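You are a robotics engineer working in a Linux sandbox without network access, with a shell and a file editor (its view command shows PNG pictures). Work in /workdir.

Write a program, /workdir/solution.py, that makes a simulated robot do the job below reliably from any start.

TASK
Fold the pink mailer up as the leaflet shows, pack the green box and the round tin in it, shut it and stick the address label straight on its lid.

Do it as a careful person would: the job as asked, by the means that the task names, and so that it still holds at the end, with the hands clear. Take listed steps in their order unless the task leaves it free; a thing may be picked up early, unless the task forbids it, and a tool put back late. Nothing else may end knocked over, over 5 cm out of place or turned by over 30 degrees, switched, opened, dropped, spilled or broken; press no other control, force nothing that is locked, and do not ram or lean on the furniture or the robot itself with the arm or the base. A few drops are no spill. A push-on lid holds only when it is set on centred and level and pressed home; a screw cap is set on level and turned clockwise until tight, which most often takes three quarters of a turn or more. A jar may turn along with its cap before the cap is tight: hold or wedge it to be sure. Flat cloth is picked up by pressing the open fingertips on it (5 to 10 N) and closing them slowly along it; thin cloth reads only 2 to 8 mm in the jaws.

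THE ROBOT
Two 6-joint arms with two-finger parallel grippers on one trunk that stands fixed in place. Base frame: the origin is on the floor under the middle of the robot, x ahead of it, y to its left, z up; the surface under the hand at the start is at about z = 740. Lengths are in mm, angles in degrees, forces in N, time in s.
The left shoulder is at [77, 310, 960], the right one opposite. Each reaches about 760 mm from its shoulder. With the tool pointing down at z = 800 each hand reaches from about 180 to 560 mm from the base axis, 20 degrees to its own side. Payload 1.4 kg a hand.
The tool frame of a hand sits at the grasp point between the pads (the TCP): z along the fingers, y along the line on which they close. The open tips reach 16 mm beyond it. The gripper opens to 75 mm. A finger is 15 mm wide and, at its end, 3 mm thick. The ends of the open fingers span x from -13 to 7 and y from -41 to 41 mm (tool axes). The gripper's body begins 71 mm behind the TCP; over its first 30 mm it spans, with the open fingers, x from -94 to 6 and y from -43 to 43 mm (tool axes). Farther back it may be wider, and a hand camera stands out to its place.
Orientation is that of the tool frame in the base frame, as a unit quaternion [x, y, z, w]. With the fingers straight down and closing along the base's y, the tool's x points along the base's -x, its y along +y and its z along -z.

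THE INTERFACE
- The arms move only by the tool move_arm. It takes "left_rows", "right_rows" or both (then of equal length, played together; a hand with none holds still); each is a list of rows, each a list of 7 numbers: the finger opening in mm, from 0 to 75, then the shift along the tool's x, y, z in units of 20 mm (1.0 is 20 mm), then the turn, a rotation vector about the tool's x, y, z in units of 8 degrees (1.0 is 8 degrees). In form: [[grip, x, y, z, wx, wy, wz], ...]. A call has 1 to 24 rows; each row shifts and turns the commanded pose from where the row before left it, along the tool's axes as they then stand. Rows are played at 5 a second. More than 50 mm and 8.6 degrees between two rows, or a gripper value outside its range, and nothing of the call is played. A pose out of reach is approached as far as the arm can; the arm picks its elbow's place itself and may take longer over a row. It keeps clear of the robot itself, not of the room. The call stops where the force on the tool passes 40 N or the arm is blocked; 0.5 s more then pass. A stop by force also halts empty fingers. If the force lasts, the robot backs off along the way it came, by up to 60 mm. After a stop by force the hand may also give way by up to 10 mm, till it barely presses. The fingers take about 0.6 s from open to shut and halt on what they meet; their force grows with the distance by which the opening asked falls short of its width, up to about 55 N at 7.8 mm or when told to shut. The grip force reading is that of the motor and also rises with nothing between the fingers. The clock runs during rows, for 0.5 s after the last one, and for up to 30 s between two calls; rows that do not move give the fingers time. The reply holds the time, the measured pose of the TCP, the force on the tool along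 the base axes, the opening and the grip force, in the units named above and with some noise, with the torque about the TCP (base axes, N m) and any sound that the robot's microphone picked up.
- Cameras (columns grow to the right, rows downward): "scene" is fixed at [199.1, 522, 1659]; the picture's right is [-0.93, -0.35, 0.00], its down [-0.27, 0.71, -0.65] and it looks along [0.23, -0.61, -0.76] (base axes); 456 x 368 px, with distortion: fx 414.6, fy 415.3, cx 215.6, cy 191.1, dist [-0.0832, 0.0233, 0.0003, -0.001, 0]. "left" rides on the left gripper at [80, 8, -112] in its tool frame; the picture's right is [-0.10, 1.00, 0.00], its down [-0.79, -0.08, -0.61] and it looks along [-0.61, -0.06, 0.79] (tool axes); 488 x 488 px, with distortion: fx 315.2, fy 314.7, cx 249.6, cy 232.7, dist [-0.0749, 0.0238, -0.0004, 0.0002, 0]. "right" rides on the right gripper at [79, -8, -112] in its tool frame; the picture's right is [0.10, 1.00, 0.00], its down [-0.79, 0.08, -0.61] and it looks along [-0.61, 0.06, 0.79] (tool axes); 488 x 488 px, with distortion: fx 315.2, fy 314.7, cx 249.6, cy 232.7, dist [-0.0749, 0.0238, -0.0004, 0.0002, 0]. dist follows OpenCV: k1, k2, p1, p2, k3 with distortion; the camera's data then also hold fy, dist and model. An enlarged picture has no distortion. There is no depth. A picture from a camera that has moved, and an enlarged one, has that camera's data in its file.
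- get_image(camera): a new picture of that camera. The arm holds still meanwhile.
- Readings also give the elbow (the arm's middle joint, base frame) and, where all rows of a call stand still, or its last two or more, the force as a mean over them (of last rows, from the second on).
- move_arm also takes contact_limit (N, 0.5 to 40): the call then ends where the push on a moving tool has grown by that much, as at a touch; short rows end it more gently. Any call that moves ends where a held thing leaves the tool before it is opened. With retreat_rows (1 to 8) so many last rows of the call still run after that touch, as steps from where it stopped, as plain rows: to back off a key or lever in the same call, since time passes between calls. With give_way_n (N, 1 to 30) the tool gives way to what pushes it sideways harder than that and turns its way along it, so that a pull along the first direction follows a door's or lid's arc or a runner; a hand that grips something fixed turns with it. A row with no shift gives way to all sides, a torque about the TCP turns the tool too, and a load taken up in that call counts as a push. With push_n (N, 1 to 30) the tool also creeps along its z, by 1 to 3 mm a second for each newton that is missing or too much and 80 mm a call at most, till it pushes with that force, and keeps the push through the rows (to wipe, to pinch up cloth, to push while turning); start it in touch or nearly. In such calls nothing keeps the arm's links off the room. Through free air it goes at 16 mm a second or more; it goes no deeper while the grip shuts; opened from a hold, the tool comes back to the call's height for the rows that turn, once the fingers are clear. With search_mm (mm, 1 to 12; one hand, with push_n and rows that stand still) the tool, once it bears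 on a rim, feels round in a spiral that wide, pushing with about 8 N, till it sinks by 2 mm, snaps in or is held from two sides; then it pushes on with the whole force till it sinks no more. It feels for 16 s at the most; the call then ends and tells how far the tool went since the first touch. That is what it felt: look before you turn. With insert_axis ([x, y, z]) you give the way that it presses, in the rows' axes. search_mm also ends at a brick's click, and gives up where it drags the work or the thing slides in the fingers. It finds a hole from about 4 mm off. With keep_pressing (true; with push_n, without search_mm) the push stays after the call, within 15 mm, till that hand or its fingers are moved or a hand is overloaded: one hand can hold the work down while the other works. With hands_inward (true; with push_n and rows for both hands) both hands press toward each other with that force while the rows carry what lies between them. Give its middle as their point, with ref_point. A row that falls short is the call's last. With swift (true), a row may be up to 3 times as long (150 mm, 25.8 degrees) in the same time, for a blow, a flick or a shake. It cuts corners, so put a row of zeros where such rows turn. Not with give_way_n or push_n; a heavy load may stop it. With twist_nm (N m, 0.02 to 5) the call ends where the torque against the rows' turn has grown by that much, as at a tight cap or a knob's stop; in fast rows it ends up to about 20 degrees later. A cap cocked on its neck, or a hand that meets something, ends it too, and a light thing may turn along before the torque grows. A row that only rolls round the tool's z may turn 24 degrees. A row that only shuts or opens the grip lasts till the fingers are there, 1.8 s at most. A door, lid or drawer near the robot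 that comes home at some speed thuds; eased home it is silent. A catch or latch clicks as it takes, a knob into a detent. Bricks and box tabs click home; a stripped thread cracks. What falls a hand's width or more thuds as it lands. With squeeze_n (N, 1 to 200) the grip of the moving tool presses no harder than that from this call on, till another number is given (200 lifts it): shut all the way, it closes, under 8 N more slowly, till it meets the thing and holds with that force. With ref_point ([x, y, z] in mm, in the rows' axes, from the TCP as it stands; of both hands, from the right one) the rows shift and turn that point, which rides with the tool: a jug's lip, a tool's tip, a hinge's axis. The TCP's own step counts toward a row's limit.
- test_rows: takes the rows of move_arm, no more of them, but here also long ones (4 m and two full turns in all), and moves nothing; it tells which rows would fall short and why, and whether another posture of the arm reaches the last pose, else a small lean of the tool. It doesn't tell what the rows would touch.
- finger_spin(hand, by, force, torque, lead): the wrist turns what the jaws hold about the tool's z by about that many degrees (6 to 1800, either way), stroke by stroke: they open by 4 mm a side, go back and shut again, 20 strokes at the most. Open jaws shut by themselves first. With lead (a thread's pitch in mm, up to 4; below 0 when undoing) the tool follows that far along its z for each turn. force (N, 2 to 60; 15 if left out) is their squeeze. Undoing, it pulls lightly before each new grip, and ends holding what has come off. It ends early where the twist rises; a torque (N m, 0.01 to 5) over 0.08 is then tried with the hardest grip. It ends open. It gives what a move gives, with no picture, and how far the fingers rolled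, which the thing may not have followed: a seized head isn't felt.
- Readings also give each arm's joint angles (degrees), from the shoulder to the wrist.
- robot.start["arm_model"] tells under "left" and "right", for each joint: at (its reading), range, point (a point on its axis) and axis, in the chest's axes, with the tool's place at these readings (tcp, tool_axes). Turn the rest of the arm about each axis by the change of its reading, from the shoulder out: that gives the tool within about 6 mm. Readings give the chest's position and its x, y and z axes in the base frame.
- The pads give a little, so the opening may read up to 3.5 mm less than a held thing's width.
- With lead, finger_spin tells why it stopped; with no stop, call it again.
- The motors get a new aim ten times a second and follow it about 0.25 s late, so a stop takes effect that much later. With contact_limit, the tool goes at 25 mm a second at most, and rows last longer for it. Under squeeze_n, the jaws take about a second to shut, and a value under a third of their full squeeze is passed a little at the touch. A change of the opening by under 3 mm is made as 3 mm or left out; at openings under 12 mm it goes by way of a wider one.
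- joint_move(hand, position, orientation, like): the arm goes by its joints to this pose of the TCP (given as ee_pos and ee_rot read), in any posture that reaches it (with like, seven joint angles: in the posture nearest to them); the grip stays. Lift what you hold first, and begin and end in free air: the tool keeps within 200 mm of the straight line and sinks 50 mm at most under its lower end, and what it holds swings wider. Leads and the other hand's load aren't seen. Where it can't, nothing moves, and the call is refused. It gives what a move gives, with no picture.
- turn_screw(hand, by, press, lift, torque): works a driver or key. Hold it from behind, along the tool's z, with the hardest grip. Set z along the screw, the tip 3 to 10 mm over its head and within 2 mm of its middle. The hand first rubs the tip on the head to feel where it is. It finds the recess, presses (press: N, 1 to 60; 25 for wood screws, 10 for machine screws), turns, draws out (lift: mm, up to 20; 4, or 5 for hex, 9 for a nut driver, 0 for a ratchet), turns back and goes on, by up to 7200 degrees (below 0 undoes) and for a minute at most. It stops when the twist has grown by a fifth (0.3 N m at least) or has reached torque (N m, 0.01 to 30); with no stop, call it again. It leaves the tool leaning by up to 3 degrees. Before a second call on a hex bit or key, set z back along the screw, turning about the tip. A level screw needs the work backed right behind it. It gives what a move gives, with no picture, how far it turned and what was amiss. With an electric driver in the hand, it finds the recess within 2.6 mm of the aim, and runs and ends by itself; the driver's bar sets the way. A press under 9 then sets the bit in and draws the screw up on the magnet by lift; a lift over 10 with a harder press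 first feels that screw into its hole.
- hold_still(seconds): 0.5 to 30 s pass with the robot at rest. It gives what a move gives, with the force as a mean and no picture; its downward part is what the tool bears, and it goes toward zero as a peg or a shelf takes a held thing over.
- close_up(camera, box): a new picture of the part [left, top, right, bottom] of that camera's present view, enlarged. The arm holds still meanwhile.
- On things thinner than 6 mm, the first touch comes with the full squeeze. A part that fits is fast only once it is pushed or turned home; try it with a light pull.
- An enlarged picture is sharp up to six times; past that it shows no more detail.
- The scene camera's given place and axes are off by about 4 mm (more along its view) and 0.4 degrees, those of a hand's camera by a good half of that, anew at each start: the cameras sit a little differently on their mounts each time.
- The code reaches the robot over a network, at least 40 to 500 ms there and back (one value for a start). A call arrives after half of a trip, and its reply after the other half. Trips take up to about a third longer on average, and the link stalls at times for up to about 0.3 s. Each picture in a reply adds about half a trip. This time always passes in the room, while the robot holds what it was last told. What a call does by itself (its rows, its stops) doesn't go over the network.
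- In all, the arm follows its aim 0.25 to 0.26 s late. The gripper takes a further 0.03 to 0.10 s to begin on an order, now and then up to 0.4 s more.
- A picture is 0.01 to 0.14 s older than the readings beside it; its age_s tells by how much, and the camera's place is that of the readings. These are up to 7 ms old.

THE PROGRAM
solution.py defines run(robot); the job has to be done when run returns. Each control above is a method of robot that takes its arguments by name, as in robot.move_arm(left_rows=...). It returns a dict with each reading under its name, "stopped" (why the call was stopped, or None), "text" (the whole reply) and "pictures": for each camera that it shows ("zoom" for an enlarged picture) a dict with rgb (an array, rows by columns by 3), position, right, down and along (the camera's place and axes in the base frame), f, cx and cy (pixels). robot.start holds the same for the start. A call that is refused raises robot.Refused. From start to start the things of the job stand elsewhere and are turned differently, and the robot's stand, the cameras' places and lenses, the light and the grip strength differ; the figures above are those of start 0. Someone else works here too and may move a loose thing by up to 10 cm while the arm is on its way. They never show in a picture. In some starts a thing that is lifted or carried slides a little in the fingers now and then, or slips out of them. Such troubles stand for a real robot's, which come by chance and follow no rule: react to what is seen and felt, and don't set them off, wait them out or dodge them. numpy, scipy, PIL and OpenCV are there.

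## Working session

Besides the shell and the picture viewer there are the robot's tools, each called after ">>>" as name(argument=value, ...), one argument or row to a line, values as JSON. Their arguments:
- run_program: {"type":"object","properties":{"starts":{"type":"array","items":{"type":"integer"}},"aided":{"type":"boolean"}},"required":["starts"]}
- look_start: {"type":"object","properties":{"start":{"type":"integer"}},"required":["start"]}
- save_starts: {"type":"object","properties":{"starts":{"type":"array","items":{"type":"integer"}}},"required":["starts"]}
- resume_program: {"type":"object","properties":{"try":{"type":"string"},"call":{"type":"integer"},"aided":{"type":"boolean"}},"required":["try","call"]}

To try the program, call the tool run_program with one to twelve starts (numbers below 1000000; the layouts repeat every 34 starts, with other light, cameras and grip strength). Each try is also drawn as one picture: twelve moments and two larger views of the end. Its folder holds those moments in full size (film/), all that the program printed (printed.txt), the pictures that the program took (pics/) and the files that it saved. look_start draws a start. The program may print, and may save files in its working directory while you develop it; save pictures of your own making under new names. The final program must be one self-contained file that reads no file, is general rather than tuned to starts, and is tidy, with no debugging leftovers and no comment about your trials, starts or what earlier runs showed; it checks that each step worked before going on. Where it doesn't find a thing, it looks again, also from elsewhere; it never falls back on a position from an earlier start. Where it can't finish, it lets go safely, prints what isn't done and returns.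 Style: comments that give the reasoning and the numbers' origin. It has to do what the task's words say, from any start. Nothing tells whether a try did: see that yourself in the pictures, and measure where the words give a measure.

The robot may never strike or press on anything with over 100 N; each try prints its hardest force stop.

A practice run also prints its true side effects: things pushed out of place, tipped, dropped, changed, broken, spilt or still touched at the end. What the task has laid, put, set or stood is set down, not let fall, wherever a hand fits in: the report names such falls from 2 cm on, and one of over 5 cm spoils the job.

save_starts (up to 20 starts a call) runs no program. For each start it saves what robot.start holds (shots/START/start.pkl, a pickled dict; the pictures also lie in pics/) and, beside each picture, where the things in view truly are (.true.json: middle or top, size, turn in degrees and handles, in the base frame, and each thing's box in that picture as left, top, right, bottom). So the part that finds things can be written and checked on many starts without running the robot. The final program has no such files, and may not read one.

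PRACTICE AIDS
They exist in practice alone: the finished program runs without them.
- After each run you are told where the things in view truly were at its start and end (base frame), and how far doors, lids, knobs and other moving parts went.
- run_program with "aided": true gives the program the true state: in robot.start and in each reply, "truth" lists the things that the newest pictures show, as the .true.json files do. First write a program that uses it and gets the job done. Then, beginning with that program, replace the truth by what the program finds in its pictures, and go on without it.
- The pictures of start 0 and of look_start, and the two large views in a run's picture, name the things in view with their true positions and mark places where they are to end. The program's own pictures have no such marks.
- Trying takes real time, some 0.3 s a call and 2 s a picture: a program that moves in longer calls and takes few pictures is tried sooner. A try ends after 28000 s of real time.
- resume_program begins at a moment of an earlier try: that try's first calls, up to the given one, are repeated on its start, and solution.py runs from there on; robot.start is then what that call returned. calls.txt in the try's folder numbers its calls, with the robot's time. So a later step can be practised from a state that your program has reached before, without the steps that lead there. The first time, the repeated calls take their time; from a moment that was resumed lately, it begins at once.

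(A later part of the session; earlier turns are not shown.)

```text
truly, at the start (base frame, mm): pink mailer middle [338.0, -79.0, 741.0], turned -88.0 degrees; green box middle [502.0, 187.0, 749.0], turned -137.0 degrees; pink mailer inside top [342.0, -79.0, 743.0], turned -88.0 degrees; round tin middle [325.0, 218.0, 748.0], turned -100.0 degrees; address label middle [443.0, -295.0, 815.0], turned -103.0 degrees; pink mailer right outer wall middle [342.0, -197.0, 741.0], turned to -0.0 degrees (shut 90.0, open 0.0); pink mailer right wall top middle [343.0, -229.0, 741.0], turned to 0.0 degrees (shut 90.0, open 0.0); pink mailer right back ear middle [423.0, -185.0, 741.0], turned to 0.0 degrees (shut 90.0, open 0.0); pink mailer right inner wall middle [344.0, -261.0, 741.0], turned to 0.0 degrees (shut 90.0, open 0.0); pink mailer right front ear middle [260.0, -191.0, 741.0], turned to -0.0 degrees (shut 90.0, open 0.0); pink mailer back wall middle [421.0, -76.0, 741.0], turned to -0.0 degrees (shut 90.0, open 0.0); pink mailer left inner wall middle [331.0, 102.0, 741.0], turned to 0.0 degrees (shut 90.0, open 0.0); label feeder middle [485.0, -305.0, 777.0], turned -103.0 degrees; pink mailer front wall middle [255.0, -82.0, 741.0], turned to 0.0 degrees (shut 90.0, open 0.0); pink mailer left wall top middle [332.0, 70.0, 741.0], turned to 0.0 degrees (shut 90.0, open 0.0); pink mailer right lid wing middle [506.0, -171.0, 741.0], turned to 0.0 degrees (shut 90.0, open 0.0)
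truly, at the end (base frame, mm): pink mailer middle [266.0, 26.0, 741.0], turned -140.0 degrees; green box middle [287.0, 4.0, 752.0], turned 40.0 degrees; pink mailer inside top [269.0, 23.0, 743.0], turned -140.0 degrees; round tin middle [255.0, 43.0, 751.0], turned -59.0 degrees; address label middle [443.0, -295.0, 815.0], turned -103.0 degrees; pink mailer tuck flap middle [220.0, 80.0, 802.0], turned to 46.7 degrees (shut 90.0, open 0.0); pink mailer right wall top middle [201.0, -29.0, 800.0], turned to 81.5 degrees (shut 90.0, open 0.0); pink mailer right lid wing middle [205.0, -21.0, 788.0], turned to 88.7 degrees (shut 90.0, open 0.0); pink mailer lid middle [267.0, 26.0, 808.0], turned to 79.0 degrees (shut 90.0, open 0.0); pink mailer left wall top middle [331.0, 82.0, 800.0], turned to 81.8 degrees (shut 90.0, open 0.0); pink mailer right front ear middle [182.0, -6.0, 769.0], turned to 89.5 degrees (shut 90.0, open 0.0); pink mailer right inner wall middle [204.0, -26.0, 772.0], turned to 97.7 degrees (shut 90.0, open 0.0); pink mailer right outer wall middle [199.0, -31.0, 771.0], turned to 89.6 degrees (shut 90.0, open 0.0); pink mailer front wall middle [232.0, 67.0, 770.0], turned to 90.7 degrees (shut 90.0, open 0.0); pink mailer left lid wing middle [323.0, 79.0, 788.0], turned to 88.7 degrees (shut 90.0, open 0.0); pink mailer left outer wall middle [334.0, 84.0, 771.0], turned to 89.6 degrees (shut 90.0, open 0.0)
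truly, parts that move: pink mailer right outer wall turns from 90 (shut) to 0 (open) degrees: -0 at the start, -4.1 to 91.6 on the way, 89.6 at the end; pink mailer right wall top turns from 90 (shut) to 0 (open) degrees: 0 at the start, -0.4 to 95.2 on the way, 81.5 at the end; pink mailer right back ear turns from 90 (shut) to 0 (open) degrees: 0 at the start, -8.9 to 161.1 on the way, 89.5 at the end; pink mailer right inner wall turns from 90 (shut) to 0 (open) degrees: 0 at the start, -2.8 to 109.8 on the way, 97.7 at the end; pink mailer right front ear turns from 90 (shut) to 0 (open) degrees: -0 at the start, -22.6 to 154.2 on the way, 89.5 at the end; pink mailer back wall turns from 90 (shut) to 0 (open) degrees: -0 at the start, -0 to 91.3 on the way, 91.3 at the end; pink mailer left inner wall turns from 90 (shut) to 0 (open) degrees: 0 at the start, -2.1 to 104.1 on the way, 97.4 at the end; pink mailer front wall turns from 90 (shut) to 0 (open) degrees: 0 at the start, 0 to 144.5 on the way, 90.7 at the end
142 s, raising the back wall: done, back at 76 degrees, lid at 1 degrees
204 s, raising the front wall: done, front at 85 degrees
259 s, folding the left ears in: done, left back ear at 94 degrees, left front ear at 91 degrees
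318 s, folding the right ears in: done, right back ear at 96 degrees, right front ear at 91 degrees
349 s, bending the right flap: done, right outer at 41 degrees, right top at 26 degrees, right inner at 0 degrees
390 s, rolling the right wall: done, right outer at 90 degrees, right top at 82 degrees, right inner at 97 degrees
433 s, bending the left flap: done, left outer at 42 degrees, left top at 24 degrees, left inner at 0 degrees
458 s, rolling the left wall: done, left outer at 90 degrees, left top at 82 degrees, left inner at 97 degrees
486 s, packing the green box: done
510 s, packing the tin: done
556 s, folding the right wing in: done, right wing at 90 degrees
590 s, folding the left wing in: done, left wing at 88 degrees
606 s, bending the tuck flap: done, lid at 4 degrees, tuck at 40 degrees
632 s, shutting the lid: not yet, lid at 56 degrees, tuck at 38 degrees
664 s, shutting the lid: not yet, lid at 56 degrees, tuck at 33 degrees
695 s, shutting the lid: not yet, lid at 56 degrees, tuck at 33 degrees
726 s, shutting the lid: not yet, lid at 55 degrees, tuck at 34 degrees
760 s, shutting the lid: not yet, lid at 81 degrees, tuck at 46 degrees
Not done: shutting the lid (Failed('5 tries were not enough')), nor the steps after it.

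start 418: the program ran to its end; ended at 906 s after 495 calls; force stops 0; side effects: none; picture: runs/110_start418/film.png
truly, at the start (base frame, mm): pink mailer middle [318.0, -14.0, 741.0], turned -61.0 degrees; green box middle [331.0, 224.0, 749.0], turned 104.0 degrees; pink mailer inside top [322.0, -12.0, 743.0], turned -61.0 degrees; round tin middle [469.0, 269.0, 748.0], turned 65.0 degrees; address label middle [389.0, -299.0, 815.0], turned -103.0 degrees; pink mailer front wall middle [246.0, -54.0, 741.0], turned to 0.0 degrees (shut 90.0, open 0.0); pink mailer left back ear middle [338.0, 120.0, 741.0], turned to 0.0 degrees (shut 90.0, open 0.0); pink mailer left lid wing middle [416.0, 151.0, 741.0], turned to 0.0 degrees (shut 90.0, open 0.0); pink mailer right front ear middle [299.0, -149.0, 741.0], turned to -0.0 degrees (shut 90.0, open 0.0); pink mailer left inner wall middle [231.0, 145.0, 741.0], turned to 0.0 degrees (shut 90.0, open 0.0); pink mailer left wall top middle [247.0, 117.0, 741.0], turned to 0.0 degrees (shut 90.0, open 0.0); pink mailer left outer wall middle [262.0, 89.0, 741.0], turned to -0.0 degrees (shut 90.0, open 0.0); pink mailer right outer wall middle [375.0, -118.0, 741.0], turned to -0.0 degrees (shut 90.0, open 0.0); pink mailer left front ear middle [195.0, 42.0, 741.0], turned to -0.0 degrees (shut 90.0, open 0.0); earth block middle [430.0, 358.0, 760.0], turned -90.0 degrees; pink mailer right wall top middle [390.0, -146.0, 741.0], turned to 0.0 degrees (shut 90.0, open 0.0)
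truly, at the end (base frame, mm): address label middle [357.0, -17.0, 799.0], turned -100.0 degrees; pink mailer left wall top middle [373.0, 67.0, 800.0], turned to 80.8 degrees (shut 90.0, open 0.0); label feeder middle [431.0, -308.0, 777.0], turned -103.0 degrees; pink mailer right wall top middle [345.0, -101.0, 800.0], turned to 83.4 degrees (shut 90.0, open 0.0); pink mailer left lid wing middle [373.0, 59.0, 776.0], turned to 90.3 degrees (shut 90.0, open 0.0); pink mailer left outer wall middle [374.0, 71.0, 771.0], turned to 89.6 degrees (shut 90.0, open 0.0); pink mailer left inner wall middle [373.0, 64.0, 772.0], turned to 98.4 degrees (shut 90.0, open 0.0); pink mailer right outer wall middle [345.0, -104.0, 771.0], turned to 89.6 degrees (shut 90.0, open 0.0); pink mailer right inner wall middle [346.0, -97.0, 772.0], turned to 95.9 degrees (shut 90.0, open 0.0); pink mailer lid middle [360.0, -17.0, 797.0], turned to 91.4 degrees (shut 90.0, open 0.0); pink mailer front wall middle [306.0, -8.0, 770.0], turned to 89.4 degrees (shut 90.0, open 0.0); pink mailer tuck flap middle [309.0, -8.0, 769.0], turned to 88.1 degrees (shut 90.0, open 0.0); pink mailer back wall middle [412.0, -25.0, 771.0], turned to 91.1 degrees (shut 90.0, open 0.0); earth block middle [430.0, 358.0, 760.0], turned -90.0 degrees; stylus stand middle [430.0, 460.0, 797.0], turned -90.0 degrees
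truly, parts that move: pink mailer front wall turns from 90 (shut) to 0 (open) degrees: 0 at the start, 0 to 146 on the way, 89.4 at the end; pink mailer left back ear turns from 90 (shut) to 0 (open) degrees: 0 at the start, -1.6 to 163.1 on the way, 89.5 at the end; pink mailer left lid wing turns from 90 (shut) to 0 (open) degrees: 0 at the start, -28.7 to 156.1 on the way, 90.3 at the end; pink mailer right front ear turns from 90 (shut) to 0 (open) degrees: -0 at the start, -26.9 to 157.5 on the way, 89.5 at the end; pink mailer left inner wall turns from 90 (shut) to 0 (open) degrees: 0 at the start, -2.3 to 111 on the way, 98.4 at the end; pink mailer left wall top turns from 90 (shut) to 0 (open) degrees: 0 at the start, -0.1 to 98.8 on the way, 80.8 at the end; pink mailer left outer wall turns from 90 (shut) to 0 (open) degrees: -0 at the start, -0.4 to 90.6 on the way, 89.6 at the end; pink mailer right outer wall turns from 90 (shut) to 0 (open) degrees: -0 at the start, -3 to 90.8 on the way, 89.6 at the end
153 s, raising the back wall: done, back at 76 degrees, lid at 1 degrees
225 s, raising the front wall: not yet, front at -1 degrees
290 s, raising the front wall: done, front at 86 degrees
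380 s, folding the left ears in: done, left back ear at 97 degrees, left front ear at 90 degrees
442 s, folding the right ears in: done, right back ear at 94 degrees, right front ear at 91 degrees
469 s, bending the right flap: done, right outer at 43 degrees, right top at 23 degrees, right inner at 0 degrees
512 s, rolling the right wall: done, right outer at 90 degrees, right top at 82 degrees, right inner at 97 degrees
565 s, bending the left flap: done, left outer at 42 degrees, left top at 26 degrees, left inner at 0 degrees
605 s, rolling the left wall: done, left outer at 90 degrees, left top at 82 degrees, left inner at 97 degrees
636 s, packing the green box: done
661 s, packing the tin: done
709 s, folding the right wing in: done, right wing at 90 degrees
746 s, folding the left wing in: done, left wing at 91 degrees
762 s, bending the tuck flap: done, lid at 3 degrees, tuck at 41 degrees
790 s, shutting the lid: not yet, lid at 12 degrees, tuck at 66 degrees
833 s, shutting the lid: done, lid at 108 degrees, tuck at 81 degrees
871 s, laying the label on: done
906 s, pressing the label down: done
The mailer is packed and shut. Its label lies 2 degrees off straight.

start 435: the program ran to its end; ended at 772 s after 431 calls; force stops 0; side effects: none; picture: runs/110_start435/film.png
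truly, at the start (base frame, mm): pink mailer middle [245.0, 32.0, 741.0], turned -70.0 degrees; green box middle [495.0, 322.0, 749.0], turned -170.0 degrees; pink mailer inside top [248.0, 33.0, 743.0], turned -70.0 degrees; round tin middle [565.0, 203.0, 748.0], turned -26.0 degrees; address label middle [394.0, -195.0, 815.0], turned -90.0 degrees; pink mailer right outer wall middle [285.0, -79.0, 741.0], turned to -0.0 degrees (shut 90.0, open 0.0); pink mailer right wall top middle [296.0, -109.0, 741.0], turned to 0.0 degrees (shut 90.0, open 0.0); pink mailer right back ear middle [359.0, -42.0, 741.0], turned to 0.0 degrees (shut 90.0, open 0.0); pink mailer right front ear middle [206.0, -99.0, 741.0], turned to -0.0 degrees (shut 90.0, open 0.0); pink mailer back wall middle [323.0, 60.0, 741.0], turned to -0.0 degrees (shut 90.0, open 0.0); pink mailer front wall middle [167.0, 3.0, 741.0], turned to 0.0 degrees (shut 90.0, open 0.0); pink mailer right inner wall middle [307.0, -139.0, 741.0], turned to 0.0 degrees (shut 90.0, open 0.0); pink mailer right lid wing middle [433.0, -3.0, 741.0], turned to 0.0 degrees (shut 90.0, open 0.0); pink mailer left lid wing middle [366.0, 181.0, 741.0], turned to 0.0 degrees (shut 90.0, open 0.0); pink mailer left back ear middle [284.0, 162.0, 741.0], turned to 0.0 degrees (shut 90.0, open 0.0); pink mailer lid middle [399.0, 88.0, 741.0], turned to -0.0 degrees (shut 90.0, open 0.0)
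truly, at the end (base frame, mm): address label middle [378.0, 21.0, 799.0], turned -100.0 degrees; pink mailer left wall top middle [393.0, 106.0, 800.0], turned to 81.0 degrees (shut 90.0, open 0.0); label feeder middle [437.0, -196.0, 777.0], turned -90.0 degrees; pink mailer right wall top middle [364.0, -61.0, 800.0], turned to 81.5 degrees (shut 90.0, open 0.0); pink mailer left lid wing middle [393.0, 98.0, 776.0], turned to 90.6 degrees (shut 90.0, open 0.0); pink mailer left outer wall middle [394.0, 110.0, 771.0], turned to 89.6 degrees (shut 90.0, open 0.0); pink mailer left inner wall middle [393.0, 103.0, 772.0], turned to 98.2 degrees (shut 90.0, open 0.0); pink mailer right outer wall middle [363.0, -65.0, 771.0], turned to 89.6 degrees (shut 90.0, open 0.0); pink mailer right inner wall middle [365.0, -58.0, 772.0], turned to 97.7 degrees (shut 90.0, open 0.0); pink mailer right lid wing middle [366.0, -53.0, 776.0], turned to 90.2 degrees (shut 90.0, open 0.0); pink mailer lid middle [379.0, 22.0, 797.0], turned to 91.5 degrees (shut 90.0, open 0.0); pink mailer front wall middle [325.0, 32.0, 770.0], turned to 89.4 degrees (shut 90.0, open 0.0); pink mailer tuck flap middle [328.0, 31.0, 769.0], turned to 88.0 degrees (shut 90.0, open 0.0); pink mailer back wall middle [431.0, 13.0, 771.0], turned to 91.0 degrees (shut 90.0, open 0.0); earth block middle [380.0, 458.0, 760.0], turned -90.0 degrees; mailer leaflet middle [649.0, -83.0, 873.0], turned -100.0 degrees
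truly, parts that move: pink mailer right outer wall turns from 90 (shut) to 0 (open) degrees: -0 at the start, -0 to 90.7 on the way, 89.6 at the end; pink mailer right wall top turns from 90 (shut) to 0 (open) degrees: 0 at the start, -0.8 to 98.4 on the way, 81.5 at the end; pink mailer right back ear turns from 90 (shut) to 0 (open) degrees: 0 at the start, -3.6 to 157.9 on the way, 89.5 at the end; pink mailer right front ear turns from 90 (shut) to 0 (open) degrees: -0 at the start, -25.5 to 154.1 on the way, 89.5 at the end; pink mailer back wall turns from 90 (shut) to 0 (open) degrees: -0 at the start, -0 to 91.3 on the way, 91 at the end; pink mailer front wall turns from 90 (shut) to 0 (open) degrees: 0 at the start, 0 to 145.6 on the way, 89.4 at the end; pink mailer right inner wall turns from 90 (shut) to 0 (open) degrees: 0 at the start, -2.1 to 111.9 on the way, 97.7 at the end; pink mailer right lid wing turns from 90 (shut) to 0 (open) degrees: 0 at the start, -0.9 to 156 on the way, 90.2 at the end
176 s, raising the back wall: done, back at 76 degrees, lid at -1 degrees
240 s, raising the front wall: done, front at 85 degrees
298 s, folding the left ears in: done, left back ear at 99 degrees, left front ear at 90 degrees
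360 s, folding the right ears in: done, right back ear at 93 degrees, right front ear at 91 degrees
392 s, bending the right flap: done, right outer at 42 degrees, right top at 24 degrees, right inner at 0 degrees
444 s, rolling the right wall: done, right outer at 90 degrees, right top at 82 degrees, right inner at 97 degrees
496 s, bending the left flap: done, left outer at 40 degrees, left top at 28 degrees, left inner at 0 degrees
524 s, rolling the left wall: done, left outer at 90 degrees, left top at 82 degrees, left inner at 97 degrees
552 s, packing the green box: done
578 s, packing the tin: done
625 s, folding the right wing in: done, right wing at 90 degrees
661 s, folding the left wing in: done, left wing at 92 degrees
677 s, bending the tuck flap: done, lid at 3 degrees, tuck at 39 degrees
702 s, shutting the lid: done, lid at 105 degrees, tuck at 80 degrees
738 s, laying the label on: done
772 s, pressing the label down: done
The mailer is packed and shut. Its label lies 0 degrees off straight.

start 441: the program ran to its end; ended at 867 s after 471 calls; force stops 1, the hardest at 40 N; side effects: none; picture: runs/110_start441/film.png
truly, at the start (base frame, mm): pink mailer middle [314.0, 83.0, 741.0], turned -76.0 degrees; green box middle [545.0, 356.0, 749.0], turned 40.0 degrees; pink mailer inside top [318.0, 83.0, 743.0], turned -76.0 degrees; round tin middle [432.0, 307.0, 748.0], turned 48.0 degrees; address label middle [468.0, -134.0, 815.0], turned -117.0 degrees; pink mailer right front ear middle [261.0, -43.0, 741.0], turned to -0.0 degrees (shut 90.0, open 0.0); pink mailer right outer wall middle [343.0, -32.0, 741.0], turned to -0.0 degrees (shut 90.0, open 0.0); pink mailer right wall top middle [350.0, -63.0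, 741.0], turned to 0.0 degrees (shut 90.0, open 0.0); pink mailer front wall middle [234.0, 63.0, 741.0], turned to 0.0 degrees (shut 90.0, open 0.0); pink mailer right inner wall middle [358.0, -94.0, 741.0], turned to 0.0 degrees (shut 90.0, open 0.0); pink mailer right back ear middle [420.0, -3.0, 741.0], turned to 0.0 degrees (shut 90.0, open 0.0); green lead middle [285.0, 578.0, 743.0]; pink mailer back wall middle [395.0, 103.0, 741.0], turned to -0.0 degrees (shut 90.0, open 0.0); pink mailer left front ear middle [209.0, 168.0, 741.0], turned to -0.0 degrees (shut 90.0, open 0.0); blue lead middle [365.0, 578.0, 743.0]; green plug middle [265.0, 711.0, 747.0], turned -12.0 degrees
truly, at the end (base frame, mm): address label middle [363.0, 49.0, 800.0], turned -95.0 degrees; pink mailer left wall top middle [366.0, 135.0, 800.0], turned to 82.0 degrees (shut 90.0, open 0.0); pink mailer right wall top middle [356.0, -36.0, 800.0], turned to 83.3 degrees (shut 90.0, open 0.0); pink mailer left lid wing middle [366.0, 127.0, 776.0], turned to 89.0 degrees (shut 90.0, open 0.0); pink mailer left outer wall middle [366.0, 138.0, 771.0], turned to 89.6 degrees (shut 90.0, open 0.0); pink mailer left inner wall middle [366.0, 131.0, 772.0], turned to 97.2 degrees (shut 90.0, open 0.0); pink mailer right outer wall middle [356.0, -39.0, 771.0], turned to 89.6 degrees (shut 90.0, open 0.0); pink mailer right inner wall middle [356.0, -32.0, 772.0], turned to 96.0 degrees (shut 90.0, open 0.0); pink mailer lid middle [361.0, 49.0, 797.0], turned to 91.5 degrees (shut 90.0, open 0.0); label feeder middle [507.0, -153.0, 777.0], turned -117.0 degrees; pink mailer front wall middle [307.0, 53.0, 770.0], turned to 89.4 degrees (shut 90.0, open 0.0); pink mailer tuck flap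 middle [310.0, 52.0, 769.0], turned to 88.1 degrees (shut 90.0, open 0.0); pink mailer back wall middle [414.0, 46.0, 771.0], turned to 91.1 degrees (shut 90.0, open 0.0); yellow bead middle [404.0, -560.0, 749.0], turned 90.0 degrees; earth block middle [480.0, 508.0, 760.0], turned -90.0 degrees; teal bead middle [450.0, -560.0, 751.0], turned 90.0 degrees
truly, parts that move: pink mailer right front ear turns from 90 (shut) to 0 (open) degrees: -0 at the start, -27.7 to 153.5 on the way, 89.5 at the end; pink mailer right outer wall turns from 90 (shut) to 0 (open) degrees: -0 at the start, -0.4 to 90.7 on the way, 89.6 at the end; pink mailer right wall top turns from 90 (shut) to 0 (open) degrees: 0 at the start, 0 to 98.5 on the way, 83.3 at the end; pink mailer front wall turns from 90 (shut) to 0 (open) degrees: 0 at the start, 0 to 146.3 on the way, 89.4 at the end; pink mailer right inner wall turns from 90 (shut) to 0 (open) degrees: 0 at the start, -4.3 to 110.2 on the way, 96 at the end; pink mailer right back ear turns from 90 (shut) to 0 (open) degrees: 0 at the start, -1.4 to 158.8 on the way, 89.5 at the end; pink mailer back wall turns from 90 (shut) to 0 (open) degrees: -0 at the start, -0 to 91.3 on the way, 91.1 at the end; pink mailer left front ear turns from 90 (shut) to 0 (open) degrees: -0 at the start, -27.7 to 157.3 on the way, 89.5 at the end
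192 s, raising the back wall: done, back at 81 degrees, lid at 0 degrees
258 s, raising the front wall: done, front at 85 degrees
328 s, folding the left ears in: done, left back ear at 89 degrees, left front ear at 90 degrees
390 s, folding the right ears in: done, right back ear at 94 degrees, right front ear at 91 degrees
422 s, bending the right flap: done, right outer at 43 degrees, right top at 25 degrees, right inner at 0 degrees
481 s, rolling the right wall: done, right outer at 90 degrees, right top at 82 degrees, right inner at 97 degrees
bending the left flap: stopped in row 4 (left hand): the force on the tool passed its limit at 40 N (the readings are from after the stop); the commanded pose is now the measured one
528 s, bending the left flap: not yet, left outer at 0 degrees, left top at 1 degrees, left inner at -0 degrees
575 s, bending the left flap: done, left outer at 40 degrees, left top at 32 degrees, left inner at -2 degrees
608 s, rolling the left wall: done, left outer at 90 degrees, left top at 82 degrees, left inner at 97 degrees
638 s, packing the green box: done
665 s, packing the tin: done
715 s, folding the right wing in: done, right wing at 89 degrees
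752 s, folding the left wing in: done, left wing at 89 degrees
770 s, bending the tuck flap: done, lid at 3 degrees, tuck at 39 degrees
795 s, shutting the lid: done, lid at 100 degrees, tuck at 81 degrees
832 s, laying the label on: done
867 s, pressing the label down: done
The mailer is packed and shut. Its label lies 0 degrees off straight.
```

```bash
cd /workdir && cp solution.py old/solution_110.py && cp -r src old/src_110 && ls runs | tail -15 && cat runs/110_start413/printed.txt | tail -60 && wc -l solution.py
```

```text
109_start385
109_start386
109_start390
110_start409
110_start410
110_start411
110_start413
110_start418
110_start422
110_start425
110_start434
110_start435
110_start436
110_start439
110_start441
142 s, raising the back wall: done, back at 76 degrees, lid at 1 degrees
204 s, raising the front wall: done, front at 85 degrees
259 s, folding the left ears in: done, left back ear at 94 degrees, left front ear at 91 degrees
318 s, folding the right ears in: done, right back ear at 96 degrees, right front ear at 91 degrees
349 s, bending the right flap: done, right outer at 41 degrees, right top at 26 degrees, right inner at 0 degrees
390 s, rolling the right wall: done, right outer at 90 degrees, right top at 82 degrees, right inner at 97 degrees
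433 s, bending the left flap: done, left outer at 42 degrees, left top at 24 degrees, left inner at 0 degrees
458 s, rolling the left wall: done, left outer at 90 degrees, left top at 82 degrees, left inner at 97 degrees
486 s, packing the green box: done
510 s, packing the tin: done
556 s, folding the right wing in: done, right wing at 90 degrees
590 s, folding the left wing in: done, left wing at 88 degrees
606 s, bending the tuck flap: done, lid at 4 degrees, tuck at 40 degrees
632 s, shutting the lid: not yet, lid at 56 degrees, tuck at 38 degrees
664 s, shutting the lid: not yet, lid at 56 degrees, tuck at 33 degrees
695 s, shutting the lid: not yet, lid at 56 degrees, tuck at 33 degrees
726 s, shutting the lid: not yet, lid at 55 degrees, tuck at 34 degrees
760 s, shutting the lid: not yet, lid at 81 degrees, tuck at 46 degrees
Not done: shutting the lid (Failed('5 tries were not enough')), nor the steps after it.
2265 solution.py
```

View /workdir/runs/110_start413/film.png

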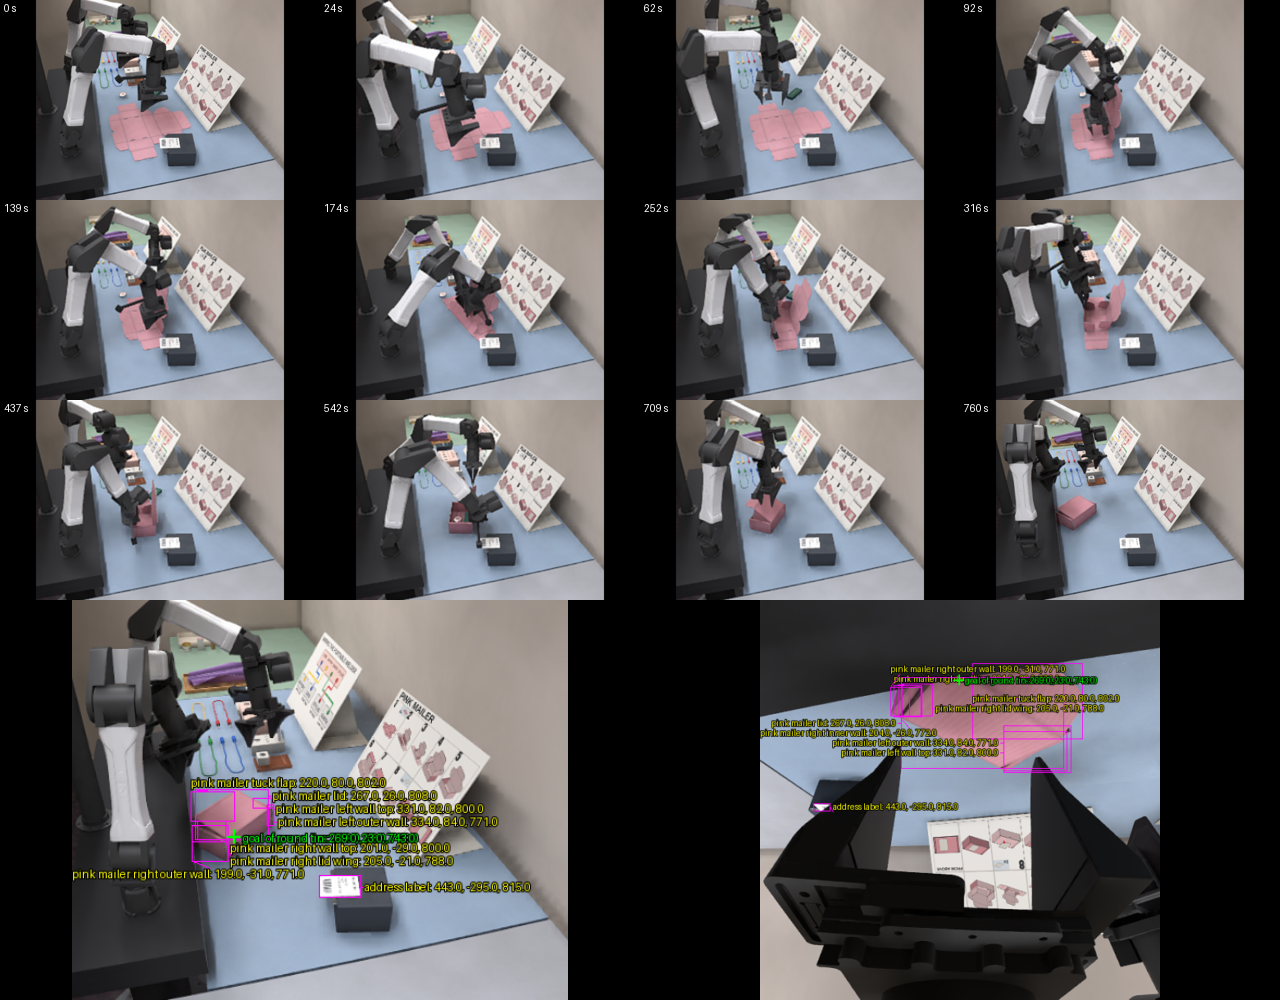

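```bash
cd /workdir && ls runs/110_start413 runs/110_start413/film; ls runs/110_start413/pics | tail -60; tail -80 runs/110_start413/calls.txt | cut -c1-200
```

```text
runs/110_start413:
calls.txt
film
film.png
pics
printed.txt
solution.py

runs/110_start413/film:
00_0s.png
01_24s.png
02_62s.png
03_92s.png
04_139s.png
05_174s.png
06_252s.png
07_316s.png
08_437s.png
09_542s.png
10_709s.png
11_760s.png
335_left.json
335_left.png
337_left.json
337_left.png
339_left.json
339_left.png
348_left.json
348_left.png
360_left.json
360_left.png
365_right.json
365_right.png
367_right.json
367_right.png
376_right.json
376_right.png
378_right.json
378_right.png
382_right.json
382_right.png
387_left.json
387_left.png
390_left.json
390_left.png
398_left.json
398_left.png
400_left.json
400_left.png
407_right.json
407_right.png
409_right.json
409_right.png
422_right.json
422_right.png
424_right.json
424_right.png
428_right.json
428_right.png
439_right.json
439_right.png
441_right.json
441_right.png
444_right.json
444_right.png
456_right.json
456_right.png
458_right.json
458_right.png
461_right.json
461_right.png
473_right.json
473_right.png
475_right.json
475_right.png
478_right.json
478_right.png
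493_right.json
493_right.png
495_right.json
495_right.png
366 612.9 s move_arm
367 614.8 s move_arm
368 615.8 s move_arm
369 618.2 s move_arm
370 620.2 s move_arm
371 621.2 s move_arm
372 624.7 s hold_still
373 627.3 s move_arm
374 628.7 s move_arm
375 629.5 s joint_move
376 629.6 s get_image
377 631.6 s move_arm
378 631.7 s get_image
379 637.5 s move_arm
380 638.9 s move_arm
381 639.0 s get_image
382 640.3 s move_arm
383 641.3 s move_arm
384 647.0 s move_arm
385 648.7 s move_arm
386 651.1 s move_arm
387 653.2 s move_arm
388 654.2 s move_arm
389 657.8 s hold_still
390 660.4 s move_arm
391 661.8 s move_arm
392 661.9 s get_image
393 664.1 s move_arm
394 664.2 s get_image
395 669.1 s move_arm
396 670.5 s move_arm
397 670.6 s get_image
398 671.9 s move_arm
399 672.9 s move_arm
400 678.5 s move_arm
401 680.1 s move_arm
402 682.5 s move_arm
403 684.5 s move_arm
404 685.5 s move_arm
405 689.0 s hold_still
406 691.6 s move_arm
407 693.1 s move_arm
408 693.2 s get_image
409 695.3 s move_arm
410 695.3 s get_image
411 699.5 s move_arm
412 701.1 s move_arm
413 701.2 s get_image
414 702.5 s move_arm
415 703.5 s move_arm
416 709.2 s move_arm
417 710.8 s move_arm
418 713.2 s move_arm
419 715.2 s move_arm
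420 716.2 s move_arm
421 719.8 s hold_still
422 722.4 s move_arm
423 723.8 s move_arm
424 723.8 s get_image
425 725.7 s move_arm
426 725.7 s get_image
427 730.2 s move_arm
428 732.4 s move_arm
429 732.5 s get_image
430 733.8 s move_arm
431 734.8 s move_arm
432 740.5 s move_arm
433 742.0 s move_arm
434 744.4 s move_arm
435 745.2 s move_arm
436 746.5 s move_arm
437 748.0 s move_arm
438 749.0 s move_arm
439 752.6 s hold_still
440 755.2 s move_arm
441 756.6 s move_arm
442 757.4 s joint_move
443 757.5 s get_image
444 759.8 s move_arm
445 759.9 s get_image
```

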